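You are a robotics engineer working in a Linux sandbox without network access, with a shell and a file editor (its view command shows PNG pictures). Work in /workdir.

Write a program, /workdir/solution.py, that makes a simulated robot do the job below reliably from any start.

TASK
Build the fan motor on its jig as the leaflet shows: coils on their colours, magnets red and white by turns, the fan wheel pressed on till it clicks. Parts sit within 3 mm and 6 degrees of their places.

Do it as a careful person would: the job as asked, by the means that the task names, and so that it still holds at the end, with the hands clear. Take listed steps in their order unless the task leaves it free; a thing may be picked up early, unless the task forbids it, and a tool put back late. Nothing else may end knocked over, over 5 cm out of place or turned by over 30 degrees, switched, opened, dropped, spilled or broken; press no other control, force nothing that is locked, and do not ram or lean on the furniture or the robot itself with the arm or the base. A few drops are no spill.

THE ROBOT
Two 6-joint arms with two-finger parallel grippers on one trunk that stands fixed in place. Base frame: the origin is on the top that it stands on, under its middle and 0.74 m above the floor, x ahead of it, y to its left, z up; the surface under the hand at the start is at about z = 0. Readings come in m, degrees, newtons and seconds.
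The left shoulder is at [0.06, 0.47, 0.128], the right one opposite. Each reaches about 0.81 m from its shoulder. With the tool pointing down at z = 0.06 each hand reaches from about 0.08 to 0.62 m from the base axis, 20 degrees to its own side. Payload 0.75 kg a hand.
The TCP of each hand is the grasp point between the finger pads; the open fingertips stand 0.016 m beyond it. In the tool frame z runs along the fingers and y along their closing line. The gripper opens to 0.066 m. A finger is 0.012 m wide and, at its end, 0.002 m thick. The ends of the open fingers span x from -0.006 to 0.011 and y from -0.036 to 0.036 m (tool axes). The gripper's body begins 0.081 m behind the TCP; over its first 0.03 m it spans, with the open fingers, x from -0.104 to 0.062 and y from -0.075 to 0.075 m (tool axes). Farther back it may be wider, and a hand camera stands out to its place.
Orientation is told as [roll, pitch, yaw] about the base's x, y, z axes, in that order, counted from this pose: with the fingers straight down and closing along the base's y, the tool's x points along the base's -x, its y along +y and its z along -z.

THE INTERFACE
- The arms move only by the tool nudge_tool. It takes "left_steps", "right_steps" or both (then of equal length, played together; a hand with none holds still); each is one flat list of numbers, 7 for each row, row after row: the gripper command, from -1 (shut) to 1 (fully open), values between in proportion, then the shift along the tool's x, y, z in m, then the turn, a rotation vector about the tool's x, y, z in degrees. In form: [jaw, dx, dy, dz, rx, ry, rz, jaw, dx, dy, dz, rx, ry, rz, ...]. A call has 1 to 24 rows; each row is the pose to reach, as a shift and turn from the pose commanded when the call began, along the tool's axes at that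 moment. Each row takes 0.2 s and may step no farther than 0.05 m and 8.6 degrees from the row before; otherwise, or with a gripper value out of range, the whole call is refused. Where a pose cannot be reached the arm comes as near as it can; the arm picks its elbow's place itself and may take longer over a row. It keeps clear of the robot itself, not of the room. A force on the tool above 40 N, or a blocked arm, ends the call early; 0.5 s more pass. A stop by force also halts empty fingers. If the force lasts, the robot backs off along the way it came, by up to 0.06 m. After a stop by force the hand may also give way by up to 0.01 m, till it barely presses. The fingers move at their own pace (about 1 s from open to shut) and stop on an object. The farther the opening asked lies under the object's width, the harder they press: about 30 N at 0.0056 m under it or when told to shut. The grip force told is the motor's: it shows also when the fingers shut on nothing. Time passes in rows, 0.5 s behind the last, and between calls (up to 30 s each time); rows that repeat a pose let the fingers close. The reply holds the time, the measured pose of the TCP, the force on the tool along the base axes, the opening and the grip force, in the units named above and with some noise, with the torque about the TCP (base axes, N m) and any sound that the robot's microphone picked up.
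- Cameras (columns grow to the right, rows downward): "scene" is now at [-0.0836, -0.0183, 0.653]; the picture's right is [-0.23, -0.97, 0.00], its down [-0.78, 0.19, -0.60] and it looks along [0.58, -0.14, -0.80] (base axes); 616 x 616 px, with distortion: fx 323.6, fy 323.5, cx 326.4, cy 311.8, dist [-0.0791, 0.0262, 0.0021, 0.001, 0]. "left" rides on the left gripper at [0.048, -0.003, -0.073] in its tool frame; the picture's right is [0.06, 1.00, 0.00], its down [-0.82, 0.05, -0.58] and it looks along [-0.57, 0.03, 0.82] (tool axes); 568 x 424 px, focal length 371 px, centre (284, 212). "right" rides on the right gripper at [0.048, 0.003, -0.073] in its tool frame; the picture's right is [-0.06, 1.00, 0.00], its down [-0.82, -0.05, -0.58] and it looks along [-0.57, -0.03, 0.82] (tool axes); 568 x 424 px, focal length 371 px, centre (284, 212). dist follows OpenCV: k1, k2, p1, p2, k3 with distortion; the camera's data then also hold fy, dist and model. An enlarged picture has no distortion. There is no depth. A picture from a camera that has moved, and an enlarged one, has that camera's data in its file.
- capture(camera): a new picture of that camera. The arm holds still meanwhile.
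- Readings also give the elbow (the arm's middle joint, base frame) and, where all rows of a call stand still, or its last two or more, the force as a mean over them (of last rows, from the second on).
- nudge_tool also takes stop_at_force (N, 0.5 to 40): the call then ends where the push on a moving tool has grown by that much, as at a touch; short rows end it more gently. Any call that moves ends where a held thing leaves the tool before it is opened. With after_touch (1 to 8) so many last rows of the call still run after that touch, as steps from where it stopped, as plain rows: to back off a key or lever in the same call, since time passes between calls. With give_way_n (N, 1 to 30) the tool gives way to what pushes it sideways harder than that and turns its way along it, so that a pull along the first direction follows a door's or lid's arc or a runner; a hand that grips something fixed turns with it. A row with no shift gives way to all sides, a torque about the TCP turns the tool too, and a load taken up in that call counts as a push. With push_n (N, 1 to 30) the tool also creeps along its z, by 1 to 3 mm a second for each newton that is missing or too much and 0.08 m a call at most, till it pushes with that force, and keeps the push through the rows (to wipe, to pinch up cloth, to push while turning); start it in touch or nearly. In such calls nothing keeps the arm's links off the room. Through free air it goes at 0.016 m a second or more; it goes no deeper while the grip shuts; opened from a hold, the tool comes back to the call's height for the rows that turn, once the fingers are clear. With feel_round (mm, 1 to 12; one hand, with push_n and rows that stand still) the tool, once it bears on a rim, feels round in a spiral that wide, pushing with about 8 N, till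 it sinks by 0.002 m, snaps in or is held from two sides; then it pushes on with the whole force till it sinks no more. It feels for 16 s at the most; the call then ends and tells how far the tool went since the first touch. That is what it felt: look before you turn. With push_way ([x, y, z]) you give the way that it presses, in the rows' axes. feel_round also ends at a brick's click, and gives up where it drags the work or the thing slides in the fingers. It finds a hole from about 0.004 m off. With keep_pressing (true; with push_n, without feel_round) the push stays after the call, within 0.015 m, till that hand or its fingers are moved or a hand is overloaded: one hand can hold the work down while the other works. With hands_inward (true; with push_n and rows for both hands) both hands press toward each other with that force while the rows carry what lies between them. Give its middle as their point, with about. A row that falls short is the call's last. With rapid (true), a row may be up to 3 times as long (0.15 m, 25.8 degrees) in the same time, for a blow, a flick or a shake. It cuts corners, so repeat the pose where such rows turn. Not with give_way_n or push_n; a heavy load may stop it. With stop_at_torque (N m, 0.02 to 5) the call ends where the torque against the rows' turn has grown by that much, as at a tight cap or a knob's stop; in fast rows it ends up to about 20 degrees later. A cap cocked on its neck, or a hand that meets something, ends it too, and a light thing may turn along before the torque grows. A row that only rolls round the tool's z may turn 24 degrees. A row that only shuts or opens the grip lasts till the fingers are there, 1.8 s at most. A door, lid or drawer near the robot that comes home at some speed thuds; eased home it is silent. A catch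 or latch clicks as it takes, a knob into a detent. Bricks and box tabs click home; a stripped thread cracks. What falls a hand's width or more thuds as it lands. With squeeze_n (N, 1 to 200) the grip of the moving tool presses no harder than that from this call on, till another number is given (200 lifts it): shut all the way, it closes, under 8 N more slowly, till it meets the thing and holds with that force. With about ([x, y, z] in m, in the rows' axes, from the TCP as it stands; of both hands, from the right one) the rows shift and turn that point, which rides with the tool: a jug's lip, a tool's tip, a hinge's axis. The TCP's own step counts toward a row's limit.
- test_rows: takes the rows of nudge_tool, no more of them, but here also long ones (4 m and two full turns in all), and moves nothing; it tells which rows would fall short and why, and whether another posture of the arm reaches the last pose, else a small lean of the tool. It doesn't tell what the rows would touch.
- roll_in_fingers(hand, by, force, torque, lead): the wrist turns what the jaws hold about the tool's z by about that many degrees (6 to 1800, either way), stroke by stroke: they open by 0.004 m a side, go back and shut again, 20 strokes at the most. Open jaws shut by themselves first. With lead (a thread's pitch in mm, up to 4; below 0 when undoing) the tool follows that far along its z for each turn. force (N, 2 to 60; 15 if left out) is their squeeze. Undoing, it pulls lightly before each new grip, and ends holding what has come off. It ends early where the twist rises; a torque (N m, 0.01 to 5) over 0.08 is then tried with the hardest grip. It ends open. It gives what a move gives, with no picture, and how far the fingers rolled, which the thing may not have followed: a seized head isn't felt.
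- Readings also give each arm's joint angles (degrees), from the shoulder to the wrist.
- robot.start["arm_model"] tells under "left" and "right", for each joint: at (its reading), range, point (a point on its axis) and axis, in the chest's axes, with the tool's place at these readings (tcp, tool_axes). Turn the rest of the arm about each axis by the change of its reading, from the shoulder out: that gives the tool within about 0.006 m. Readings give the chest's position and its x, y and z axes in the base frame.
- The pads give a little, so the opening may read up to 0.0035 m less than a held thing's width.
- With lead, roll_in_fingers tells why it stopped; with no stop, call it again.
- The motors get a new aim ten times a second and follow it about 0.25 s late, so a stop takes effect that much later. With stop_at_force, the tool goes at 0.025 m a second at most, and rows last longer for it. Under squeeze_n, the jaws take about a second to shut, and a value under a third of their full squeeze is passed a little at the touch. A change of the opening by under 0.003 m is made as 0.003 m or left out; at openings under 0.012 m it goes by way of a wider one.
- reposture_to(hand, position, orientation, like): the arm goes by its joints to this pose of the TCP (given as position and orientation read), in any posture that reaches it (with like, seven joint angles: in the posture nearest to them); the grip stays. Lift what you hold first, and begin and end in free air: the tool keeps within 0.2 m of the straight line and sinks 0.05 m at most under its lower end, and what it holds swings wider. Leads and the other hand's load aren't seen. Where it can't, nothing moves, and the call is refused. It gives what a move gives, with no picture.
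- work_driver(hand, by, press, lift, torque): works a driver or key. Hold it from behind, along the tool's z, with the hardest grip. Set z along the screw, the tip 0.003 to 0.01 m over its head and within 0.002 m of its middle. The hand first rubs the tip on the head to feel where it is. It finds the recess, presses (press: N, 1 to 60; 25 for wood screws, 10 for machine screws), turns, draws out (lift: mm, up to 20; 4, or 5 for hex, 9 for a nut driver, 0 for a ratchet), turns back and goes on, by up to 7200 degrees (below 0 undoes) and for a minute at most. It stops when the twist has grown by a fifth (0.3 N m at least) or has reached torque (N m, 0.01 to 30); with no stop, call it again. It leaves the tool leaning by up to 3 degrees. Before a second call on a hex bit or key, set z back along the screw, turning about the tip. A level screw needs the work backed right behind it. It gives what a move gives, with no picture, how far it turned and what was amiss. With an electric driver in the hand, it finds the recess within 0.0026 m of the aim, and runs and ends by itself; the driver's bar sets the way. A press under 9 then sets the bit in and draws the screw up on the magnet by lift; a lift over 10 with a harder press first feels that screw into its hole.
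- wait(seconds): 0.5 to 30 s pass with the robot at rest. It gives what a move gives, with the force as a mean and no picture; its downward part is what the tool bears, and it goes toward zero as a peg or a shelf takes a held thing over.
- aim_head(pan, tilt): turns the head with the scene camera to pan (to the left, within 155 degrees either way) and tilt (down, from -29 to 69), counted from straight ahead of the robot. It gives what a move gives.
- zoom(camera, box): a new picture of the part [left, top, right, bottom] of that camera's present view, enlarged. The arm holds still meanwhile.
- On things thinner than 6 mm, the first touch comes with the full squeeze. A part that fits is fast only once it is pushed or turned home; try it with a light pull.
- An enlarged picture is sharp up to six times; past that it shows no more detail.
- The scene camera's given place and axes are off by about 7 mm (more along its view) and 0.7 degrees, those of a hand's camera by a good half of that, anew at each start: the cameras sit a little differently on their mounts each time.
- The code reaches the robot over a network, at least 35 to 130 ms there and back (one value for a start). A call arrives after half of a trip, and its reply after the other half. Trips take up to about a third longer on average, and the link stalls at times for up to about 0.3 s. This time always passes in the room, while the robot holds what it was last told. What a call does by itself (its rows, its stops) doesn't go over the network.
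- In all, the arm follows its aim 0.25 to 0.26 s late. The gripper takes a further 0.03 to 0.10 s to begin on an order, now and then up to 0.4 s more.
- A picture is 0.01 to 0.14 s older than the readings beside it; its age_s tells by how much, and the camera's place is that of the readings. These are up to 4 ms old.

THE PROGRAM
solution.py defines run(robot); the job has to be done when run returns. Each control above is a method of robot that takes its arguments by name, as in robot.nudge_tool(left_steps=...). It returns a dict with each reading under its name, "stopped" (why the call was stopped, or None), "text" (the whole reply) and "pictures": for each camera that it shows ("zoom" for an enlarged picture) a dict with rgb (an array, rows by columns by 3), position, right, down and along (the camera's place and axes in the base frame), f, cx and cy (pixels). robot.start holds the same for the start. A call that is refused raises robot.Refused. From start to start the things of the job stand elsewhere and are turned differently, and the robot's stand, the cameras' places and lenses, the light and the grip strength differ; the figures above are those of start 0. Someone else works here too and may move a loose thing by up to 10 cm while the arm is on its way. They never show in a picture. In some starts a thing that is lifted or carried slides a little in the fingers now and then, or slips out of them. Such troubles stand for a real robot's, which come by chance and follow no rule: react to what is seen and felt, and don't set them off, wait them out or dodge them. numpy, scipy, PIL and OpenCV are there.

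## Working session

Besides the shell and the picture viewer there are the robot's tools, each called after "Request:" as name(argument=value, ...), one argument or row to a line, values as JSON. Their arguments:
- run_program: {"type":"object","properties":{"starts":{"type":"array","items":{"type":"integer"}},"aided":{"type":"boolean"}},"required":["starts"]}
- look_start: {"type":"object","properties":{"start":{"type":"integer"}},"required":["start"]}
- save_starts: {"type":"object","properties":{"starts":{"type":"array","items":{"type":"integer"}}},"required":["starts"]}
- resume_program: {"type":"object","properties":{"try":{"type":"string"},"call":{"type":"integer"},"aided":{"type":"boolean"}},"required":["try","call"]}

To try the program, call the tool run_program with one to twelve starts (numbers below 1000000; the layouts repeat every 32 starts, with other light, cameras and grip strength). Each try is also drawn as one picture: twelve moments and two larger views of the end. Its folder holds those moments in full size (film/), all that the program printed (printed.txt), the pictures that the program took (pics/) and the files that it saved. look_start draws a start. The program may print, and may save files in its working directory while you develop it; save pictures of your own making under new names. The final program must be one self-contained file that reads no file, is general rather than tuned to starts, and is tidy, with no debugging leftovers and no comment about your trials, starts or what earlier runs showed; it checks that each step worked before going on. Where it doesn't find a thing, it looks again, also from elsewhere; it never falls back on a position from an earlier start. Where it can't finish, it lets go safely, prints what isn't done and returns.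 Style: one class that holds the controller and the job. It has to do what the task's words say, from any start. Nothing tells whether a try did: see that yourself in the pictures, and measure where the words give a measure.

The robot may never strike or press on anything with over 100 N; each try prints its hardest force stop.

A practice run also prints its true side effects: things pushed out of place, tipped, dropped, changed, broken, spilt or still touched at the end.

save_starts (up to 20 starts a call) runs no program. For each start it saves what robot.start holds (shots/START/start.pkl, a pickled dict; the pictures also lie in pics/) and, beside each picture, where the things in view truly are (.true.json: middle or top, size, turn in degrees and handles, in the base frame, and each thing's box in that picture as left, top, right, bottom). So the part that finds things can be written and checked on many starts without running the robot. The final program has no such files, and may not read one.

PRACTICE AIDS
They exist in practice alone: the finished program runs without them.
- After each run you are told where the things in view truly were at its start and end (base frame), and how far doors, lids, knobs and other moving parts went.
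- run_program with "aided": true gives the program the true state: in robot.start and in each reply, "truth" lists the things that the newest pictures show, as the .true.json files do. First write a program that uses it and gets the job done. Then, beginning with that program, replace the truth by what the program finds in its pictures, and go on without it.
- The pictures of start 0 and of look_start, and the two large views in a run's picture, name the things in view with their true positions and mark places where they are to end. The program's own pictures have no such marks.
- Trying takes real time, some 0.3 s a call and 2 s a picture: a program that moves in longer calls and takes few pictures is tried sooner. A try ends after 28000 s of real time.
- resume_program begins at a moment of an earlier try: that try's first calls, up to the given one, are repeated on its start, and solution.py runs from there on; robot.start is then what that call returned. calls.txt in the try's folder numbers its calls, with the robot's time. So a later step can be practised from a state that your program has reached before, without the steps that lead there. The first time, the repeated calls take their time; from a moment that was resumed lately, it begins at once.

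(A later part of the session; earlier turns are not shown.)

```bash
cd /workdir && cat src/c_parts.py src/d_motion.py
```

```text
# ---------------------------------------------------------------- the parts

PEGS = [0.038 * direction(180 + 40 * k) for k in range(9)]
PEG_COLOURS = ["red", "yellow", "blue"] * 3
POCKETS = [0.038 * direction(30 + 60 * k) for k in range(6)]
POCKET_COLOURS = ["red", "white"] * 3
PINS = [(-0.047, -0.047), (-0.047, 0.047)]
JIG_TOP, BOARD_TOP, BOSS_TOP = 0.012, 0.005, 0.023


def part_model(kind, edges, solids, radius, level, colour, patch, grip=(0, 0), period=0, solid=False,
               clarity=1.0):
    """A part standing on z = 0.

    level: the height of its plainest edges; patch: (radius, height) of a ring in its colour;
    grip: (width, height) for the fingertips; period: the turn after which it looks the same;
    solid: it has no hole in its top; clarity: the share of its edges that glare leaves visible.
    """
    edges = np.vstack(edges)
    height = edges[:, 2].max()
    return NS(kind=kind, edges=edges, solids=solids, radius=radius, height=height, length=height, level=level,
              colour=colour, patch=patch, width=grip[0], grip=grip[1], period=period, solid=solid,
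              clarity=clarity, small=radius < 0.02, lying=False)


def coil(colour):
    return part_model(
        f"{colour} coil",
        [circle(0.0103, 0.01555, colour, 48, FAR_SIDE), circle(0.0104, 0.01435, colour, 48, NEAR_SIDE, 0.5),
         circle(0.00497, 0.01535, "dark", 24), circle(0.0106, 0.0003, colour, 48, NEAR_SIDE)],
        [(0, 0, 0.0098, 0.001, 0.014)], 0.0104, 0.0155, colour, (0.0078, 0.0155), (0.0208, 0.007))


def magnet(colour):
    return part_model(
        f"{colour} magnet",
        [circle(0.0098, 0.0141, colour, 32, FAR_SIDE), circle(0.0098, 0.0141, "any", 48, FAR_SIDE),
         circle(0.0097, 0.0139, "any", 48, NEAR_SIDE, 0.4),
         circle(0.01, 0.0012, colour.replace("white", "any"), 48, NEAR_SIDE)],
        [(0, 0, 0.0093, 0.002, 0.013)], 0.01, 0.014, colour, (0.0082, 0.014), (0.02, 0.0075), solid=True)


def bearing():
    return part_model(
        "bearing",
        [circle(0.0096, 0.012, "dark", 48), circle(0.00574, 0.012, "white", 32),
         circle(0.0046, 0.012, "dark", 24), circle(0.0108, 0.0118, "any", 48, weight=0.5),
         circle(0.0107, 0.0007, "any", 48, NEAR_SIDE, 0.5)],
        [(0, 0, 0.0102, 0.0013, 0.011)], 0.011, 0.012, "grey", (0.0078, 0.012), (0.022, 0.006), clarity=0.82)


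def lying(model):
    """A small part on its side, its axis along x. Its edges stay in its own axes."""
    radius, ends, colour = model.width / 2, model.edges.copy(), model.colour
    ends[:, WEIGHT] = 1
    if colour == "white":   # its face is in shade now
        ends[:, CUE], colour = CUES["any"], "grey"
    sides = [line(radius * out + 0.001 * UP, radius * out + (model.length - 0.001) * UP, -out, "any", 10, OUTLINE)
             for out in map(direction, range(0, 360, 12))]
    return NS(**{**vars(model), "edges": np.vstack([ends] + sides), "solids": [], "lying": True,
                 "radius": 0.013, "height": model.width, "level": radius, "grip": 0.0065, "period": 180,
                 "colour": colour, "patch": (model.patch[0], model.length - 0.0006)})


def board():
    edges = [rectangle(0.056, 0.056, BOARD_TOP, "green", 24, FAR_SIDE), rectangle(0.056, 0.056, 0, "green", 24, NEAR_SIDE),
             circle(0.0079, 0.0218, "any", 24, weight=0.5), circle(0.003, 0.0345, "any", 12, weight=0.5)]
    edges += [circle(0.00355, BOARD_TOP, "dark", 16, at=hole) for hole in PINS]
    for peg, colour in zip(PEGS, PEG_COLOURS):
        edges += [circle(0.0075, 0.0051, colour + " on green", 24, at=peg),
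                  circle(0.0033, 0.0204, "any", 12, at=peg, weight=0.5)]
    solids = [(x, y, 0.0048, BOARD_TOP, 0.0194) for x, y, _ in PEGS]
    solids += [(0, 0, 0.0078, BOARD_TOP, 0.0208), (0, 0, 0.0042, BOARD_TOP, 0.0335),
               (0.045, 0.045, 0.011, BOARD_TOP, 0.013), (0, 0, 0.055, 0.0005, 0.0045)]
    return part_model("stator board", edges, solids, 0.076, BOARD_TOP, "green", (0.02, BOARD_TOP),
                      (0.0158, 0.010), 360)


def rotor():
    edges = [circle(0.052, 0.007, "white", 72, FAR_SIDE), circle(0.052, 0.007, "any", 72, NEAR_SIDE, 0.5),
             circle(0.0137, 0.0274, "any", 32), circle(0.015, 0.0258, "any", 32, NEAR_SIDE, 0.5)]
    edges += [circle(0.01054, 0.007, "dark", 24, at=pocket) for pocket in POCKETS]
    return part_model("rotor disc", edges, [(0, 0, 0.0148, 0.007, 0.0252), (0, 0, 0.0515, 0, 0.0065)],
                      0.052, 0.007, "grey", (0.022, 0.007), (0.03, 0.015), 60)


def fan():
    edges = [circle(0.0522, 0.0021, "orange", 72, FAR_SIDE), circle(0.0522, 0.001, "orange", 72, NEAR_SIDE),
             circle(0.0165, 0.025, "any", 48)]
    for angle in range(-5, 355, 40):
        root, tip = 0.0356 * direction(angle - 15) + 0.0145 * UP, 0.05 * direction(angle) + 0.0145 * UP
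        across = np.cross(UP, tip - root) / norm(tip - root)
        edges += [line(root - 0.0008 * way, tip - 0.0008 * way, way, "any", 4, weight=0.5)
                  for way in (across, -across)]
    return part_model("fan wheel", edges, [(0, 0, 0.0183, 0.002, 0.023), (0, 0, 0.0515, 0.0013, 0.0018)],
                      0.052, 0.002, "orange", (0.012, 0.025), (0.037, 0.013), 40, clarity=0.88)


def jig():
    foot = rectangle(0.068, 0.085, 0, "dark", 50, NEAR_SIDE)
    unlettered = (foot[:, 0] > -0.067) | (abs(foot[:, 1]) > 0.04)
    edges = [rectangle(0.068, 0.085, 0.0104, "dark", 50, FAR_SIDE), foot[unlettered]]
    for screw in ((x, y) for x in (-0.059, 0.059) for y in (-0.076, 0.076)):
        edges += [circle(0.0039, 0.0128, "white", 16, at=screw), circle(0.00175, 0.0128, "dark", 8, at=screw)]
    edges += [circle(0.0016, 0.0225, "any", 8, at=pin) for pin in PINS]
    solids = [(x, y, 0.003, JIG_TOP, 0.02) for x, y in PINS] + [(0, 0, 0.066, 0.001, 0.01)]
    solids += [(x, y, 0.028, 0.001, 0.01) for x in (-0.039, 0.039) for y in (-0.056, 0.056)]
    return part_model("jig", edges, solids, 0.109, JIG_TOP, "grey", (0.03, JIG_TOP), period=360)


MODELS = {model.kind: model for model in (jig(), board(), coil("red"), coil("yellow"), coil("blue"), bearing(),
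                                          rotor(), magnet("red"), magnet("white"), fan())}
SHAPES = [*MODELS.values(), *(lying(model) for model in MODELS.values() if model.small)]
TIPPED_UP = pose(0.007 * UP, rot_y(65))     # from here a part that lay drops onto its end

# The leaflet's steps: the part, what it goes on, its seat there, how deep it slides in, and
# how high above the seat it may come to a stop without having met the rim.
STEPS = [NS(kind="stator board", base="jig", seat=upright(0, 0, JIG_TOP), depth=0.0115, snag=0.004)]
STEPS += [NS(kind=f"{colour} coil", base="stator board", seat=pose(peg + BOARD_TOP * UP), depth=0.0154, snag=0.009)
          for colour in ("red", "yellow", "blue") for peg, ring in zip(PEGS, PEG_COLOURS) if ring == colour]
STEPS += [NS(kind=kind, base="stator board", seat=upright(0, 0, BOSS_TOP), depth=depth, snag=0.006)
          for kind, depth in (("bearing", 0.0115), ("rotor disc", 0.012))]
STEPS += [NS(kind=f"{colour} magnet", base="rotor disc", seat=pose(pocket + 0.003 * UP), depth=0.004, snag=0.0023)
          for colour in ("red", "white") for pocket, wanted in zip(POCKETS, POCKET_COLOURS) if wanted == colour]
STEPS += [NS(kind="fan wheel", base="rotor disc", seat=upright(0, 0, 0.019), depth=0.0085, snag=0.004)]
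# Where a part is tried, one after the other, as long as it meets the rim of its place: how far
# aside, and at what angle from the way to the shoulder. A sinking hand tends to drift outward.
TRIES = [(0, 0), (0.0012, 0), (0.0024, 0), (0.0016, 70), (0.0016, -70), (0.0014, 180),
         (0.0028, 45), (0.0028, -45), (0.0026, 135), (0.0026, -135)]


# ---------------------------------------------------------------- the hand

# Cuts through a finger, in the tool frame: z, least and greatest x, inner and outer face.
FINGER = np.array([(0.0170, -0.0002, 0.0095, 0.0000, 0.0019), (-0.0120, -0.0108, 0.0155, 0.0029, 0.0142),
                   (-0.0300, -0.0174, 0.0192, 0.0047, 0.0218), (-0.0600, -0.0290, 0.0255, 0.0078, 0.0345)])
BODY = np.array([(x, sign * y, z) for x, y in ((-0.104, 0), (-0.104, 0.03), (-0.04, 0.075), (0.03, 0.075),
                                               (0.062, 0.03), (0.062, 0))
                 for sign in (-1, 1) for z in (-0.081, -0.14)])
# The robot's own parts, as upright cylinders: x, y, radius, top.
ROBOT = np.array([(0, 0, 0.06, 0.02), (0, 0, 0.035, 1.0)] + [
    (x, y, radius, top) for x, y, _ in SHOULDER.values()
    for radius, top in ((0.105, 0.012), (0.08, 0.3))])


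def finger_points(gap, sign, heights):
    """Points round one finger at these places along the tool's z."""
    points = []
    for z in heights:
        least, greatest, inner, outer = (np.interp(-z, -FINGER[:, 0], FINGER[:, k]) for k in range(1, 5))
        points += [(x, sign * (gap / 2 + y), z) for x in np.linspace(least, greatest, 4) for y in (inner, outer)]
    return np.array(points)


def hand_points(gap):
    heights = (0.017, 0.013, 0.009, 0.004, -0.002, -0.012, -0.03, -0.06)
    return np.vstack([BODY, finger_points(gap, -1, heights), finger_points(gap, 1, heights)])


def fingers(gap):
    """The fingers' outline as the hand camera sees it."""
    edges = []
    for sign in (-1, 1):
        near, far, back, outer, flank = np.array(
            [(0.00946, 0.00004, 0.01728), (-0.00017, -0.00017, 0.01679), (-0.0174, 0.00471, -0.03),
             (0.00946, 0.00189, 0.01728), (0.01549, 0.01419, -0.012)]) * (1, sign, 1) + (0, sign * gap / 2, 0)
        edges += [line(near, far, (0, sign, 0), "dark", 12), line(far, back, (0, sign, 0), "dark", 20),
                  line(outer, flank, (-1, 0, 0), "dark", 20)]
    return NS(edges=np.vstack(edges), solids=[], radius=0.05, level=0.017, clarity=1.0, small=False, lying=False)


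def touch_pose(place, heading, lean):
    """The tool pose that has the fingertips at a place."""
    axes = tool_axes(heading, lean)
    return pose(place - axes @ TIP, axes)


def grip_pose(model, T, heading, lean):
    """The tool pose that has the fingertips at the part's grip."""
    return T @ touch_pose(model.grip * UP, heading - yaw_of(T), lean)


class FanMotorBuilder:
    """The controller of both arms and the job that they do."""

    def __init__(self, robot):
        self.robot = robot
        self.arms = [NS(side=side, calibration=np.zeros(17), covariance=np.diag(CALIBRATION_SIGMA ** 2),
                        bias=np.zeros(6), opening=MAX_GAP, held=None, parked=False, calibrated=False)
                     for side in SHOULDER]
        self.loose = []     # the parts that are neither in a hand nor in their seats
        self.built = []     # the jig, and the parts that were seen in their seats
        self.failed_grips = []
        self.mirages = []   # parts that were seen from afar but are not there
        self.fallen = False     # whether a part may have fallen on its side
        self.clicked = False
        self.overview = None    # the head's whole view, as it is aimed now
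        self.take_readings(robot.start)
        for arm in self.arms:
            arm.command = forward(arm.side, arm.q)
            arm.given_mount = inv(arm.command) @ camera_pose(robot.start["pictures"][arm.side])
            arm.mount = arm.given_mount

    # ------------------------------------------------------------ moving

    def take_readings(self, reply):
        for arm in self.arms:
            turn = Rotation.from_euler("xyz", reply[f"{arm.side}_orientation"], degrees=True)
            arm.q = inverse(arm.side, pose(reply[f"{arm.side}_position"], turn.as_matrix() @ FINGERS_DOWN))
            arm.gap = reply[f"{arm.side}_finger_gap"]
            arm.joints = reply[f"{arm.side}_joint angles"]
        self.clicked |= bool(re.search("heard:.*(snap|click)", reply.get("text", "")))
        return reply

    @staticmethod
    def tool(arm):
        return true_pose(arm.side, arm.calibration, arm.q)

    def other(self, arm):
        return self.arms[arm is self.arms[0]]

    def nearer_arm(self, place):
        return self.arms[int(place[1] < 0)]

    @staticmethod
    def lost_hold(arm):
        return arm.held and arm.gap < arm.held.model.width - 0.007

    def reposture(self, arm, command):
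        """Goes to a pose given outright, after which the commanded pose is known again."""
        angles = Rotation.from_matrix(command[:3, :3] @ FINGERS_DOWN).as_euler("xyz", degrees=True)
        self.take_readings(self.robot.reposture_to(hand=arm.side, position=command[:3, 3].tolist(),
                                                   orientation=angles.tolist(), like=list(arm.joints)))
        arm.command = command

    def draw_back(self, arm):
        """Lifts the hand clear after trouble, when the commanded pose may not be what was sent."""
        q = joints_for(arm.side, arm.calibration, shifted(self.tool(arm), 0.03 * UP))
        try:
            self.reposture(arm, command_for(arm.side, q, FRICTION * np.sign(q - arm.q)))
        except self.robot.Refused:
            self.reposture(arm, self.rest_pose(arm))

    @staticmethod
    def rows(arm, commands):
        """The rows for commanded poses; their turns run on past half a turn without a jump."""
        rows, last = [], np.zeros(3)
        for command in commands:
            step = difference(inv(arm.command) @ command, np.eye(4))
            turn = np.degrees(step[3:])
            other_way = turn * (1 - 360 / max(norm(turn), 1))
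            last = turn if norm(turn - last) < max(norm(other_way - last), 90) else other_way
            rows += [2 * arm.opening / MAX_GAP - 1, *step[:3].tolist(), *last.tolist()]
        return {f"{arm.side}_steps": rows}

    def in_reach(self, arm, path):
        """Asks the robot whether it would go through these true poses, if need be with the arms parked."""
        for to_park in (None, self.other(arm), arm):
            if to_park:
                self.park(to_park)
            stations = [arm.q] + [joints_for(arm.side, arm.calibration, T) for T in path]
            commands = [command_for(arm.side, q, arm.bias) for start, end in zip(stations, stations[1:])
                        for q in np.linspace(start, end, 7)[1:]]
            if "fall short" not in self.robot.test_rows(**self.rows(arm, commands))["text"]:
                return True
        return False

    def send(self, arm, commands, **options):
        """Plays commanded poses as rows, split up where they step too far."""
        poses, last = [], arm.command
        for command in commands:
            step = difference(command, last)
            count = int(max(norm(step[:3]) / 0.048, np.degrees(norm(step[3:])) / 8.3)) + 1
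            poses += [changed(last, step * (k + 1) / count) for k in range(count)]
            last = command
        for first in range(0, len(poses), 24):
            chunk = poses[first:first + 24]
            reply = self.take_readings(self.robot.nudge_tool(**self.rows(arm, chunk), **options))
            arm.command, arm.parked = chunk[-1], False
            if reply["stopped"]:
                arm.command = forward(arm.side, arm.q)
                raise RuntimeError(f"the {arm.side} arm was stopped: {reply['stopped']}")
            if "out of reach" in reply["text"]:
                self.reposture(arm, command_for(arm.side, arm.q))
        if self.lost_hold(arm):
            raise RuntimeError(f"the {arm.held.kind} slipped out of the {arm.side} hand")
        return reply

    def follow(self, arm, path, free=True):
        """Leads the tool through true poses, commanding ahead by each joint's sag and friction."""
        commands, last, start = [], arm.q, arm.q
        for T in path:
            q = joints_for(arm.side, arm.calibration, T)
            way = np.clip((q - last) / DEAD_ZONE, -1, 1)
            aim = q + SAG * load(q) + arm.bias + FRICTION * way
            commands.append(forward(arm.side, aim))
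            last = q
        self.send(arm, commands)
        if free:
            lag = aim - arm.q - SAG * load(arm.q) - arm.bias
            slid = (abs(way) == 1) & ((arm.q - start) * way > DEAD_ZONE)
            surprise = np.where(slid, lag - FRICTION * way, lag - lag.clip(-FRICTION, FRICTION))
            arm.bias += 0.2 * surprise.clip(-0.6, 0.6)

    def move(self, arm, goal, pace=0.025, free=True):
        """A straight move, by at most pace metres a row."""
        start = self.tool(arm)
        step = difference(goal, start)
        count = int(max(norm(step[:3]) / pace, np.degrees(norm(step[3:])) / 6)) + 1
        self.follow(arm, [changed(start, step * (k + 1) / count) for k in range(count)], free)

    def miss(self, arm, goal):
        """How far the fingertips are from where the goal has them."""
        return apply(self.tool(arm), TIP) - apply(goal, TIP)

    def settle(self, arm, goal, level, height, pace=0.015):
        """Moves to the goal and corrects till the level and the height are within tolerance."""
        for attempt in range(10):
            miss, ease = self.miss(arm, goal), 1 + 0.08 * attempt
            if norm(miss[:2]) < level * ease and abs(miss[2]) < height * ease:
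                return
            self.move(arm, goal, pace)
        if norm(self.miss(arm, goal)) > 0.006:
            raise RuntimeError(f"the {arm.side} hand does not get to its place")

    def safe_height(self, arm):
        """The height at which the fingertips, and what they hold, pass over everything."""
        tops = [thing.T[2, 3] + thing.model.height for thing in self.built + self.loose]
        return max(tops + [0.035]) + 0.02 + (arm.held.model.grip if arm.held else 0)

    def rise(self, arm, height):
        T = self.tool(arm)
        short = height - apply(T, TIP)[2]
        if short > 0.004:
            self.move(arm, shifted(T, short * UP), 0.015)

    def travel(self, arm, goal):
        """Rises, leads the wrist straight across but not close by the shoulder, and comes down."""
        self.park(self.other(arm))
        safe, shoulder = self.safe_height(arm), SHOULDER[arm.side][:2]
        if apart(self.tool(arm), goal) < 0.03 and norm(difference(goal, self.tool(arm))[3:]) < 0.2:
            return self.move(arm, goal)
        self.rise(arm, safe)
        ends = []
        for T in (self.tool(arm), goal):
            wrist, heading = (T[:3, 3] - HAND * T[:3, 2])[:2] - shoulder, bearing_of(np.cross(T[:3, 1], UP))
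            lean = Rotation.from_matrix(rot_z(-heading) @ T[:3, :3] @ FINGERS_DOWN).as_rotvec()
            ends.append(np.r_[wrist, max(apply(T, TIP)[2], safe), wrapped(heading - bearing_of(wrist)), lean])
        nearest = min(norm(ends[0][:2]), norm(ends[1][:2]), 0.3)
        change = ends[1] - ends[0]
        turn = abs(change[3] + wrapped(bearing_of(ends[1]) - bearing_of(ends[0])))
        count = int(max(norm(change[:3]) / 0.03, turn / 6, np.degrees(norm(change[4:])) / 5)) + 1
        path = []
        for k in range(count):
            state = ends[0] + change * (k + 1) / count
            wrist = state[:2] * max(1, nearest / norm(state[:2]))
            axes = rot_z(bearing_of(wrist) + state[3]) @ Rotation.from_rotvec(state[4:]).as_matrix() @ FINGERS_DOWN
            path.append(pose(np.r_[shoulder + wrist + HAND * axes[:2, 2], state[2] - (axes @ TIP)[2]], axes))
        self.follow(arm, path)
        if self.miss(arm, goal)[2] > 0.004:
            self.move(arm, goal)

    @staticmethod
    def rest_pose(arm):
        return pose((0.33, SHOULDER[arm.side][1], 0.24), tool_axes(0, 0))

    def park(self, arm):
        if not arm.parked:
            self.rise(arm, 0.12)
            self.reposture(arm, self.rest_pose(arm))
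            arm.parked = True

    def open_to(self, arm, opening):
        """Sets the fingers while the arm keeps its command; 0 grips."""
        arm.opening = float(min(opening, MAX_GAP))
        self.send(arm, [arm.command])
```

```bash
cd /workdir && cat src/e_look.py src/f_plan.py
```

```text
    # ------------------------------------------------------------ looking

    def look(self, arm):
        """A picture from the hand's camera, placed by the arm's calibration, the fingers masked."""
        view = view_of(self.robot.capture(camera=arm.side)["pictures"][arm.side])
        arm.q = inverse(arm.side, view.T @ inv(arm.given_mount))
        view.T = arm.mount
        for sign in (-1, 1):
            outline = project(view, finger_points(arm.gap, sign, FINGER[:, 0])).round().astype(np.int32)
            cv2.fillConvexPoly(view.clear, cv2.convexHull(outline), 0)
        view.clear = cv2.erode(view.clear, np.ones((9, 9)))
        view.T = self.tool(arm) @ arm.mount
        return view

    def viewpoint(self, arm, tool, back):
        """A pose drawn back from a tool pose, from which the camera sees that place well."""
        T = tool @ pose((0.28 * back, 0, -back))
        return shifted(T, max(0, self.safe_height(arm) - apply(T, TIP)[2]) * UP)

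    def look_at(self, arm, place, heading, lean, back):
        arm.opening = MAX_GAP
        self.travel(arm, self.viewpoint(arm, touch_pose(place, heading, lean), back))
        return self.look(arm)

    def views_of(self, arm, place, back):
        """Pictures of a place from up to three sides, each taken when it is asked for."""
        outward = place - SHOULDER[arm.side]
        far = norm(outward[:2]) > 0.55
        for turn, lean in ((0, 22), (24, 22), (-24, 22)) if far else ((0, 8), (60, 0), (-60, 0)):
            heading = bearing_of(outward) + turn
            if self.strain(arm, self.viewpoint(arm, touch_pose(place, heading, lean), back)) < np.inf:
                yield self.look_at(arm, place, heading, lean, back)

    def calibrate_camera(self, arm):
        """Finds where the camera truly sits on the hand, from the fingers' outline."""
        sign = np.sign(SHOULDER[arm.side][1])
        for heading in (-50, -90, -20):
            self.travel(arm, pose((0.25, sign * 0.33, 0.17), tool_axes(sign * heading, -20)))
            found = NS(T=np.eye(4), covariance=spread(0.004, 0.004, 0.4, 0.4))
            for gap, span in ((0.026, 0.012), (0.06, 0.002)):
                self.open_to(arm, gap)
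                view = view_of(self.robot.capture(camera=arm.side)["pictures"][arm.side])
                view.T = arm.given_mount
                found = lock(view, fingers(arm.gap), found.T, found.covariance + spread(3e-4, 3e-4, 0, 0), span)
                if found.score < 0.6:
                    break
            else:
                arm.mount = inv(found.T) @ arm.given_mount
                return
        print(f"The {arm.side} camera does not find its fingers; its given place is used.")

    def calibrate(self, arm):
        """Fits the camera to the hand, and the arm to the jig."""
        self.calibrate_camera(arm)
        jig = self.built[0]
        for view in self.views_of(arm, apply(jig.T, 0.02 * UP), 0.12):
            arm.calibrated |= self.locate_built(arm, view, jig)
        if not arm.calibrated:
            raise RuntimeError(f"the {arm.side} camera does not find the jig")

    def around(self, arm, thing):
        """What may hide a thing from this arm's camera."""
        others = [other for other in self.built + self.loose if other is not thing and apart(other.T, thing.T) < 0.2]
        if arm.held:
            others.append(NS(model=arm.held.model, T=self.tool(arm) @ arm.in_hand))
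        return others

    def locate(self, arm, view, thing, slack, span, turns=(0,)):
        """Finds a thing, and shares its offset between its own place and the arm's calibration.

        slack is the covariance of the thing's pose. This is one step of a Kalman filter.
        """
        tool, steps = self.tool(arm), np.diag(CALIBRATION_SIGMA * 1e-3)
        lever = np.transpose([difference(tool @ inv(true_pose(arm.side, arm.calibration + step, arm.q)) @ thing.T,
                                         thing.T) / step.sum() for step in steps])
        covariance = arm.covariance + np.diag(0.03 * CALIBRATION_SIGMA) ** 2
        noise = spread(2e-4, 5e-4, 1.5, 1) if thing.model.small else spread(1e-4, 2e-4, 0.15, 0.1)
        total = lever @ covariance @ lever.T + slack + noise
        span += 2.5 * np.sqrt(np.diag(lever @ covariance @ lever.T)[:2].max())
        found = lock(view, thing.model, thing.T, total, span, self.around(arm, thing), turns)
        if found.score < 0.5 or found.count < (60 if thing.kind == "jig" else 25):
            return False
        offset = np.linalg.solve(total, difference(found.T, thing.T))
        gain = covariance @ lever.T @ inv(total)
        arm.calibration = arm.calibration + covariance @ lever.T @ offset
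        arm.covariance = covariance - gain @ (total - found.covariance) @ gain.T
        thing.T = changed(thing.T, slack @ offset)
        view.T = self.tool(arm) @ arm.mount
        return True

    def locate_loose(self, arm, view, part, roughly):
        level, span, turn = (0.012, 0.03, 6) if roughly else (0.001, 0.004, 1)
        height, tilt = (0.002, 3) if astray(part) else (2e-4, 0.1)
        turns = range(-18, 19, 3) if roughly and part.model.period else (0,)
        part.lost = not self.locate(arm, view, part, spread(level, height, tilt, turn), span, turns)
        if part.lost:
            raise RuntimeError(f"the {part.kind} is not where it was seen")

    def locate_neighbours(self, view, part):
        """Corrects the places of the small parts that stand round a part."""
        others = [other for other in self.loose if other.model.small and other is not part and not astray(other)]
        models = [MODELS[kind] for kind in {other.kind for other in others}]
        found = recognise(view, models, part.T[:2, 3], part.model.radius + 0.05)
        for seen in distinct(found, self.built + without(self.loose, *others)):
            alike = [other for other in others if other.kind == seen.kind and apart(other.T, seen.T) < 0.12]
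            if alike:
                known = min(alike, key=lambda other: apart(other.T, seen.T))
                known.T, others = seen.T, without(others, known)

    def locate_built(self, arm, view, thing):
        slack = {"jig": spread(0, 0, 0, 0), "stator board": spread(2e-4, 1e-4, 0.05, 0.2),
                 "rotor disc": spread(3e-4, 3e-4, 0.3, 6), "fan wheel": spread(3e-4, 5e-4, 0.3, 2)}[thing.kind]
        turns = range(-24, 25, 3) if thing.kind == "rotor disc" else (0,)
        if not self.locate(arm, view, thing, slack, 0.004, turns):
            return False
        for other in self.built:
            if other.model.small and other.step.base == thing.kind:
                other.T = thing.T @ other.step.seat
        return True

    def locate_held(self, arm, view):
        """Measures how the held part lies in the fingers, in which it may have slid."""
        tool, model = self.tool(arm), arm.held.model
        if model.small:     # it lies in front of the fingers
            view = NS(**{**vars(view), "clear": np.ones_like(view.clear)})
        found = lock(view, model, tool @ arm.as_gripped, spread(0.002, 0.002, 3, 3), 0.006)
        if found.score < 0.7:
            slid = lock(view, model, tool @ arm.in_hand, spread(0.004, 0.004, 8, 4), 0.008)
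            found = slid if slid.score > found.score + 0.1 else found
        if found.score > 0.45:
            arm.in_hand = inv(tool) @ found.T

    def locate_held_from_head(self, arm):
        """Measures a large held part against the jig, which it hides from the hand's camera."""
        jig, model, expected = self.built[0], arm.held.model, self.tool(arm) @ arm.in_hand
        view = self.head_view(apply(jig.T, 0.02 * UP), 0.13)
        anchor = lock(view, jig.model, jig.T, spread(0.008, 0.012, 0.5, 0.5), 0.012, self.around(arm, jig))
        view.T = jig.T @ inv(anchor.T) @ view.T
        found = lock(view, model, expected, spread(0.0012, 0.0007, 0.5, 0.5), 0.004)
        if anchor.score > 0.5 and found.count > 50:
            arm.in_hand = inv(self.tool(arm)) @ found.T

    def confirm(self, arm, view, parts):
        """Counts those parts of one layer as built that the picture shows in their seats; returns the others."""
        base = self.in_build(parts[0].step.base)
        self.locate_built(arm, view, base if parts[0].model.small else self.built[0])
        for part in parts:
            seat, period = base.T @ part.step.seat, part.model.period
            seat = seat @ upright(0, 0, yaw=whole_turns(yaw_of(inv(seat) @ part.T), period))
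            found = lock(view, part.model, seat, spread(0.002, 0.002, 3, 3), 0.004, self.around(arm, part))
            off = inv(seat) @ found.T
            if found.score > 0.62 and norm(off[:2, 3]) < 0.002 and abs(off[2, 3]) < 0.0025 and tilt_of(off) < 4:
                part.T = seat if part.model.small else found.T
                self.built, self.loose = self.built + [part], without(self.loose, part)
        return without(parts, *self.built)

    def inspect(self, parts):
        """Makes sure that a layer's parts are still in their seats, before the next layer hides them."""
        self.built, self.loose = without(self.built, *parts), self.loose + parts
        place = apply(self.in_build(parts[0].step.base).T, 0.02 * UP)
        arm = self.nearer_arm(place)
        for view in self.views_of(arm, place, 0.08):
            parts = self.confirm(arm, view, parts)
            if not parts:
                return
        raise RuntimeError(f"a {parts[0].kind} is not in its seat")

    def hunt(self, part):
        """Looks from several sides for a part that fell or sits wrong, near where it last was."""
        place = np.r_[part.T[:2, 3], 0.02]
        arm, views = self.nearer_arm(place), []
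        for view in self.views_of(arm, place, 0.08):
            if part.step and apart(part.T, self.built[0].T) < 0.08 and not self.confirm(arm, view, [part]):
                return
            views.append(view)
        self.loose, self.fallen = without(self.loose, part), True
        found = track_down(views, part.kind, place, self.around(arm, part))
        if found:
            self.loose.append(found)
        elif part.lost and part.model.small:
            self.mirages.append(part)

    def head_view(self, place, span):
        """An enlarged picture from the head of what lies within a span round a place."""
        whole = self.overview
        size = np.array(whole.clear.shape[::-1])
        half = span * whole.f / apply(inv(whole.T), place)[2]
        middle = project(whole, place).clip(half, size - half)
        box = np.r_[middle - half, middle + half].tolist()
        return view_of(self.robot.zoom(camera="scene", box=box)["pictures"]["zoom"])

    def missing(self):
        """The kinds of the things whose places aren't known."""
        kinds = ["jig"] + [step.kind for step in STEPS]
        for thing in self.built + self.loose:
            kinds.remove(thing.kind)
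        return kinds

    def sought(self):
        return [model for model in SHAPES if model.kind in self.missing() and (self.fallen or not model.lying)]

    def note(self, found):
        """Takes the best of the found things for the missing ones. Near the leaflet, only clear ones count."""
        for thing in distinct(found, self.built + self.loose):
            clear = thing.merit > (1.5 if thing.model.lying else 1.2)
            if (thing.kind in self.missing() and (clear or thing.T[0, 3] < 0.46)
                    and clearance(thing.T[None, :3, 3], ROBOT) > 0
                    and not any(mirage.model is thing.model and overlap(thing, mirage) for mirage in self.mirages)):
                (self.built if thing.kind == "jig" else self.loose).append(thing)

    def survey(self):
        """Finds the jig and all that rests on the bench anew, from the head."""
        for arm in self.arms:
            self.park(arm)
        self.loose = list(filter(astray, self.loose))
        for pan in (0, 20, -20):
            if self.missing():
                self.robot.aim_head(pan=pan, tilt=62)
                self.overview = view_of(self.robot.capture(camera="scene")["pictures"]["scene"])
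                self.note([thing for x, y in product((0.14, 0.44), (-0.45, -0.15, 0.15, 0.45))
                           for thing in recognise(self.head_view((x, y, 0), 0.23), self.sought(), (x, y), 0.2)])

    def comb(self, kind):
        """Searches with the hands for a part that the head doesn't see: on the jig, then on the bench."""
        self.mirages = []
        self.hunt(thing_at(shifted(self.built[0].T, JIG_TOP * UP), MODELS[kind]))
        for row, y in enumerate(np.arange(0.6, -0.61, -0.15)):
            for x in (0.08, 0.27, 0.46)[::-1 if row % 2 else 1]:
                if any(part.kind == kind for part in self.loose):
                    return
                place = np.array([x, y, 0])
                for view in islice(self.views_of(self.nearer_arm(place), place, 0.14), 1):
                    self.note(recognise(view, self.sought(), place[:2], 0.16))

    # ------------------------------------------------------------ planning

    def obstacles(self, part):
        """The bench and everything on it but the part, as upright cylinders (x, y, radius, top)."""
        rims = [(*other.T[:2, 3], other.model.radius + 0.0025,
                 other.T[2, 3] + other.model.height * (1 if other.model.small else 0.6) - 0.001)
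                for other in without(self.loose, part)]
        return np.vstack([cylinders_of(without(self.built + self.loose, part)), *rims]) + (0, 0, 0.0005, 0.001)

    def wall(self, T, part):
        """How far ahead the bench is sure to be free of the leaflet, with a part standing at T."""
        return max(self.built[0].T[0, 3] + 0.13, T[0, 3] + part.model.radius + 0.02)

    def strain(self, arm, T):
        """What a tool pose costs the arm: much near the end of its reach and its joints' limits."""
        q = joints_for(arm.side, arm.calibration, T)
        if not (36 < q[2] < 170 and -80 < q[1] < 66 and abs(q[3]) < 75 and 15 < q[4] < 118 and abs(q[5]) < 160):
            return np.inf
        return (max(0, 62 - q[2]) / 15) ** 2 + (q[3] / 45) ** 2 + (q[5] / 120) ** 2

    def crowding(self, arm, T, points, obstacles, wall):
        """What a tool pose costs in nearness to the things, the robot and the leaflet behind."""
        points = apply(T, points)
        to_things = clearance(points, obstacles)
        to_robot = clearance(points - arm.calibration[8:11], ROBOT)
        to_wall = wall - (points[:, 0] - 0.6 * points[:, 2]).max()
        return ((max(0, 0.004 - to_things) / 0.0012) ** 2 + (max(0, 0.02 - to_robot) / 0.008) ** 2
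                + (max(0, 0.01 - to_wall) / 0.01) ** 2)

    def grips(self, arm, part, T, headings, lean, opening, lifts=(0,)):
        """For each heading, the cost of holding the part at T, and the lift that makes it least."""
        points, obstacles = hand_points(part.model.width + opening), self.obstacles(part)
        wall = self.wall(T, part)
        result = np.tile([np.inf, 0], (len(headings), 1))
        for row, heading in zip(result, headings):
            tool = grip_pose(part.model, T, heading, lean)
            strain = max(self.strain(arm, tool), self.strain(arm, shifted(tool, (0.085 - tool[2, 3]) * UP)))
            if strain < np.inf:
                row[:] = min((strain + lift / 0.005 + self.crowding(arm, shifted(tool, lift * UP), points, obstacles, wall),
                              lift) for lift in lifts)
        return result.T

    def ways(self, part, start, goal, depth=0.0):
        """Arms, leans and headings that take a part from start to goal, the cheapest first."""
        headings = np.arange(-180, 180, 10)
        turn = wrapped(yaw_of(goal) - yaw_of(start)) if part.model.period else 0
        fits = (headings[:, None] - headings) % (part.model.period or 10) == 0
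        lifts = np.arange(0, max(depth - 0.005, 0.001), 0.003)
        ways = [NS(cost=np.inf)]
        for lean in (0, 8, -10, 15, -20, 21, 27, -30, 33):
            for arm in self.arms:
                pick, _ = self.grips(arm, part, start, headings, lean, PICK_ROOM)
                if pick.min() + (lean / 18) ** 2 >= ways[0].cost + 2:
                    continue
                place, lift = self.grips(arm, part, goal, headings + turn, lean, RELEASE_ROOM, lifts)
                costs = np.where(fits, pick[:, None] + place + (lean / 18) ** 2, np.inf)
                ways += [NS(cost=costs[i, j], arm=arm, part=part, lean=lean, pick=headings[i],
                            place=headings[j] + turn, lift=lift[j]) for i, j in enumerate(costs.argmin(1))]
                ways.sort(key=lambda way: way.cost)
        return ways

    def best_of(self, ways):
        """The cheapest of the ways that the robot agrees to and that has not failed before."""
        for way in sorted((way for way in ways if way.cost < np.inf), key=lambda way: way.cost)[:40]:
            grip = grip_pose(way.part.model, way.part.T, way.pick, way.lean)
            if any(norm(difference(grip, T) * (30, 30, 30, 2, 2, 2)) < 0.5 for T in self.failed_grips):
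                continue
            margin = 0.012 * direction(bearing_of(SHOULDER[way.arm.side] - grip[:3, 3])) - 0.008 * UP
            if self.in_reach(way.arm, [self.viewpoint(way.arm, grip, 0.06), shifted(grip, margin)]):
                return way
        return NS(cost=np.inf)

    def plan(self, part, goal, depth=0.0):
        return self.best_of(self.ways(part, part.T, goal, depth))

    def free_spots(self, part, near):
        """Places on the bench, well apart and with room for the part, the nearest to a point first."""
        things = [(*thing.T[:2, 3], thing.model.radius, 1) for thing in self.built + self.loose if thing is not part]
        cylinders = np.vstack([things, ROBOT + (0, 0, 0.04, 1)])
        grid = np.array([(x, y, 0) for x in np.arange(0.1, 0.45, 0.01) for y in np.arange(-0.4, 0.41, 0.01)])
        room = np.array([clearance(point[None], cylinders) for point in grid]) - part.model.radius
        merit = np.minimum(room, 0.035) - 0.05 * norm(grid[:, :2] - near, axis=1) - (room < 0.003)
        spots = []
        while merit.max() > -0.5 and len(spots) < 5:
            spots.append(grid[merit.argmax(), :2])
            merit[norm(grid[:, :2] - spots[-1], axis=1) < 0.08] = -1
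        return spots

    def stopover(self, part, goal, depth):
        """The cheapest place to set a part down and grip it anew on its way to the goal."""
        options = [NS(cost=np.inf)]
        for spot in self.free_spots(part, (0.2, 0))[:3]:
            for yaw in range(0, part.model.period or 1, 60):
                T = upright(*spot, 0, yaw)
                options.append(NS(T=T, cost=self.ways(part, part.T, T)[0].cost + self.ways(part, T, goal, depth)[0].cost))
        return min(options, key=lambda option: option.cost)
```

```bash
cd /workdir && cat src/g_job.py
```

```text
    # ------------------------------------------------------------ handling

    def approach(self, plan):
        """Goes over the part and finds it and its neighbours with the hand's camera."""
        arm, part = plan.arm, plan.part
        arm.opening = part.model.width + PICK_ROOM
        grip = grip_pose(part.model, part.T, plan.pick, plan.lean)
        self.travel(arm, self.viewpoint(arm, grip, 0.06 if part.model.small else 0.09))
        view = self.look(arm)
        self.locate_loose(arm, view, part, roughly=True)
        self.locate_neighbours(view, part)

    def reach_for(self, plan, goal, depth=0.0):
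        """Approaches the part, by another plan if the close look shows this one to be crowded."""
        part = plan.part

        def crowded():
            return self.grips(plan.arm, part, part.T, [plan.pick], plan.lean, PICK_ROOM)[0, 0]

        expected = crowded()
        self.approach(plan)
        if crowded() > expected + 1.5:
            plan = self.plan(part, goal, depth)
            if plan.cost == np.inf:
                raise RuntimeError(f"no hand gets at the {part.kind}")
            self.approach(plan)
        return plan

    def pick(self, plan):
        """Grips the part after a close look and lifts it."""
        arm, part, model = plan.arm, plan.part, plan.part.model
        grip = grip_pose(model, part.T, plan.pick, plan.lean)
        self.move(arm, shifted(grip, (model.height - model.grip + 0.01) * UP))
        self.locate_loose(arm, self.look(arm), part, roughly=False)
        grip = grip_pose(model, part.T, plan.pick, plan.lean)
        self.failed_grips.append(grip)
        self.settle(arm, grip, 0.001, 0.0012, pace=0.01)
        self.open_to(arm, 0)
        part.lost = abs(arm.gap - model.width) > 0.005
        if part.lost:
            raise RuntimeError(f"the fingers missed the {part.kind}")
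        self.failed_grips.pop()
        arm.held, self.loose = part, without(self.loose, part)
        in_hand = inv(self.tool(arm)) @ part.T
        arm.in_hand = arm.as_gripped = shifted(in_hand, (0, -apply(in_hand, model.grip * UP)[1], 0))
        self.rise(arm, part.T[2, 3] + model.grip + 0.03)
        self.locate_held(arm, self.look(arm))

    def lower(self, arm, seat, floor=0.0):
        """Goes down in short steps to floor above the seat, or till stopped; the height reached."""
        height, stalls = self.miss(arm, seat)[2], 0
        while height > floor + 0.0012 and stalls < 2:
            aim = max(height - 0.0045, floor - 0.001) - 0.002 * stalls
            self.move(arm, shifted(seat, aim * UP), pace=0.002, free=False)
            before, height = height, self.miss(arm, seat)[2]
            stalls = stalls + 1 if height > before - 0.001 else 0
        return height

    def release(self, arm, model):
        """Opens a little, lifts the fingers off the part and draws back to see it."""
        tool = self.tool(arm)
        self.open_to(arm, arm.gap + RELEASE_ROOM + 0.001)
        self.move(arm, shifted(tool, (model.height - model.grip + 0.012) * UP), pace=0.008)
        arm.opening = MAX_GAP
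        self.move(arm, self.viewpoint(arm, tool, 0.05))

    def give_up_hold(self, arm):
        """Counts the held part as loose again, where it is now."""
        part, arm.held = arm.held, None
        part.T = self.tool(arm) @ arm.in_hand
        self.loose.append(part)
        return part

    def set_down(self, arm, T):
        """Stands the held part on the bench at T."""
        self.travel(arm, shifted(T @ inv(arm.in_hand), 0.02 * UP))
        self.locate_held(arm, self.look(arm))
        self.settle(arm, shifted(T @ inv(arm.in_hand), 0.004 * UP), 0.002, 0.002)
        self.lower(arm, T @ inv(arm.in_hand), -0.001)
        part = self.give_up_hold(arm)
        part.T, part.model, part.step = upright(*part.T[:2, 3], 0, yaw_of(part.T)), MODELS[part.kind], None
        self.release(arm, part.model)

    def put_aside(self, arm):
        """Stands the held part on a free place nearby."""
        part, here = arm.held, self.tool(arm) @ arm.in_hand
        points, obstacles, options = hand_points(arm.gap + RELEASE_ROOM), self.obstacles(part), []
        for (rank, spot), turn in product(enumerate(self.free_spots(part, here[:2, 3])), range(-180, 180, 15)):
            T = upright(*spot, 0, yaw_of(here) + turn) @ (TIPPED_UP if part.model.lying else np.eye(4))
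            tool = T @ inv(arm.in_hand)
            options.append(NS(T=T, cost=self.strain(arm, tool) + 0.3 * rank + abs(turn) / 180
                              + self.crowding(arm, tool, points, obstacles, self.wall(T, part))))
        self.set_down(arm, min(options, key=lambda option: option.cost).T)

    def stand_up(self, part):
        """Grips a lying part across its barrel, tips it up by the wrist and sets it down."""
        headings = yaw_of(part.T) + np.array([0, 180])
        plan = self.best_of(
            NS(cost=cost + abs(lean - 35) / 5, arm=arm, part=part, lean=lean, pick=heading)
            for arm, lean in product(self.arms, (35, 28, 42))
            for heading, cost in zip(headings, self.grips(arm, part, part.T, headings, lean, PICK_ROOM)[0]))
        if plan.cost == np.inf:
            raise RuntimeError(f"no hand gets at the lying {part.kind}")
        part.T = part.T @ upright(0, 0, yaw=plan.pick - yaw_of(part.T))
        self.approach(plan)
        plan.pick = yaw_of(part.T)
        self.pick(plan)
        self.put_aside(plan.arm)

    def put(self, plan, step):
        """Lines the held part up over its seat, lowers it in and lets go."""
        arm, part, base = plan.arm, plan.part, self.in_build(step.base)
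        yaw, part.step = yaw_of(part.T) + plan.place - plan.pick, step

        def goal(shift):
            seat = base.T @ step.seat
            turn = wrapped(yaw - yaw_of(seat))
            turn = whole_turns(turn, part.model.period) if part.model.period else turn
            return shifted(seat @ upright(0, 0, yaw=turn) @ inv(arm.in_hand), shift)

        def line_up(shift):
            view = self.look(arm)
            self.locate_held(arm, view)
            if part.model.small:
                self.locate_built(arm, view, base)
            else:
                self.locate_held_from_head(arm)
            self.settle(arm, goal(shift + step.depth * UP), 0.0007, 0.0015)

        self.travel(arm, goal((step.depth + 0.02) * UP))
        line_up(0.006 * UP)
        for distance, angle in TRIES:
            aside = distance * direction(bearing_of(SHOULDER[arm.side] - base.T[:3, 3]) + angle)
            line_up(aside + 0.002 * UP)
            if self.lower(arm, goal(aside), plan.lift) < max(plan.lift + 0.002, step.snag):
                return self.release(arm, self.give_up_hold(arm).model)
            self.rise(arm, apply(goal(aside), TIP)[2] + step.depth + 0.006)
        raise RuntimeError(f"the {part.kind} does not go into its place")

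    def turn_true(self, arm, disc, heading, lean):
        """Turns the rotor on its bearing back to the angle that the leaflet shows."""
        for _ in range(3):
            turn = wrapped(yaw_of(self.in_build(disc.step.base).T) - yaw_of(disc.T), disc.model.period)
            if abs(turn) < 1.5:
                return
            arm.opening = disc.model.width + 0.008
            grip = grip_pose(disc.model, shifted(disc.T, 0.005 * UP), heading, lean)
            self.move(arm, shifted(grip, 0.015 * UP))
            self.settle(arm, grip, 0.0007, 0.0015)
            self.open_to(arm, 0)
            turned = disc.T @ upright(0, 0, yaw=turn)
            self.move(arm, turned @ inv(disc.T) @ self.tool(arm), free=False)
            disc.T = turned
            self.release(arm, disc.model)
            self.locate_built(arm, self.look(arm), disc)

    def press_home(self):
        """Presses straight down on the fan wheel's middle with shut fingers, ever harder, till it clicks."""
        wheel = self.in_build("fan wheel")
        plan = self.plan(wheel, wheel.T)
        if plan.cost == np.inf:
            raise RuntimeError(f"no hand gets at the {wheel.kind}")
        arm = plan.arm
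        self.study(arm, wheel, plan.pick, plan.lean)
        touch = touch_pose(apply(wheel.T, wheel.model.height * UP), plan.pick, plan.lean)
        self.move(arm, shifted(touch, 0.02 * UP))
        self.open_to(arm, 0)
        self.settle(arm, shifted(touch, 0.003 * UP), 0.001, 0.0015)
        self.lower(arm, touch, -0.002)
        q, start = arm.q, inverse(arm.side, arm.command)
        try:
            for force in PRESS_FORCES:
                if not self.clicked:
                    self.send(arm, [forward(arm.side, start + give(arm.side, q, -force * UP))] * 3)
            self.send(arm, [forward(arm.side, start)])
            self.move(arm, shifted(touch, 0.02 * UP))
        except RuntimeError:    # the robot's own force stop has ended the push
            self.draw_back(arm)
        if not self.clicked:
            raise RuntimeError(f"the {wheel.kind} has not clicked")

    # ------------------------------------------------------------ the job

    def steps_left(self):
        return [step for step in STEPS if all(thing.step is not step for thing in self.built)]

    def in_build(self, kind):
        return next(thing for thing in self.built if thing.kind == kind)

    def study(self, arm, thing, heading, lean):
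        """Looks at the top of the build with the empty hand, which calibrates the arm there."""
        for back in (0.04, 0.08):
            view = self.look_at(arm, apply(thing.T, thing.model.height * UP), heading, lean, back)
            if self.locate_built(arm, view, thing):
                return
        raise RuntimeError(f"the {thing.kind} is not to be seen in its place")

    def choose(self, step):
        """The plan for a step; a part that no single grip suits is first set down elsewhere."""
        goal = self.in_build(step.base).T @ step.seat
        if all(part.kind != step.kind for part in self.loose):
            self.comb(step.kind)
        parts = [part for part in self.loose if part.kind == step.kind]
        if not parts:
            raise RuntimeError(f"no {step.kind} is to be seen")
        parts = list(filter(astray, parts))[:1] or parts
        if parts[0].model.lying:
            self.stand_up(parts[0])
        plan = min((self.plan(part, goal, step.depth) for part in parts), key=lambda plan: plan.cost)
        if plan.cost > 12:
            part = plan.part if plan.cost < np.inf else parts[0]
            stop = self.stopover(part, goal, step.depth)
            first = self.plan(part, stop.T) if stop.cost < plan.cost - 5 else NS(cost=np.inf)
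            if first.cost < np.inf:
                first = self.reach_for(first, stop.T)
                self.pick(first)
                self.set_down(first.arm, upright(*stop.T[:2, 3], 0, yaw_of(part.T) + first.place - first.pick))
                plan = self.plan(part, goal, step.depth)
        if plan.cost == np.inf:
            raise RuntimeError(f"no hand gets the {step.kind} to its place")
        return plan

    def do_step(self, step):
        base, large = self.in_build(step.base), not MODELS[step.kind].small
        layer = [thing for thing in self.built if thing.model.small and thing.step.base == step.base]
        if large and layer:
            self.inspect(layer)
        plan = self.reach_for(self.choose(step), base.T @ step.seat, step.depth)
        arm = plan.arm
        if large:   # it will hide its seat, so the calibration that a look there gives is kept
            self.study(arm, base, plan.place, plan.lean)
            if base.kind == "rotor disc":
                self.turn_true(arm, base, plan.place, plan.lean)
            calibration = arm.calibration
            self.approach(plan)
            self.pick(plan)
            arm.calibration = calibration
        else:
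            self.pick(plan)
        self.clicked = False
        self.put(plan, step)
        if self.confirm(arm, self.look(arm), [plan.part]):
            raise RuntimeError(f"the {step.kind} is not seen in its seat")

    def free_hands(self):
        """After trouble: lifts the hands clear and sets down what they hold."""
        for arm in self.arms:
            if self.lost_hold(arm):
                self.give_up_hold(arm)
            if not arm.held and arm.opening == 0:
                self.open_to(arm, arm.gap + RELEASE_ROOM)
            if not arm.parked:
                self.draw_back(arm)
            if arm.held:
                self.put_aside(arm)

    def take_stock(self):
        """Finds out where everything is."""
        for part in list(filter(astray, self.loose)):
            self.hunt(part)
        self.survey()
        if not self.built:
            raise RuntimeError("the jig is not to be seen")
        for arm in self.arms:
            if not arm.calibrated:
                self.calibrate(arm)

    def undone(self):
        return [f"{step.kind} on the {step.base}" for step in self.steps_left()] or (
            [] if self.clicked else ["fan wheel pressed home"])

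    def build(self):
        """Works through the leaflet; after any trouble it takes stock anew and goes on from there."""
        in_a_row, in_all = 0, 0
        while self.undone() and in_a_row < 6 and in_all < 25:
            try:
                if in_a_row:
                    self.free_hands()
                if in_a_row or not self.built:
                    self.take_stock()
                if self.steps_left():
                    self.do_step(self.steps_left()[0])
                elif not self.clicked:
                    self.press_home()
                in_a_row = 0
            except Exception as trouble:
                print(f"Trouble: {trouble}.")
                in_a_row, in_all = in_a_row + 1, in_all + 1
        self.finish()

    def finish(self):
        """Lets go, takes the hands away and tells how it stands."""
        for _ in range(3):
            try:
                self.free_hands()
                for arm in self.arms:
                    self.park(arm)
                break
            except Exception as trouble:
                print(f"Trouble: {trouble}.")
        print(f"Not done: {', '.join(self.undone())}." if self.undone() else "The fan motor is built.")


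def run(robot):
    FanMotorBuilder(robot).build()
```

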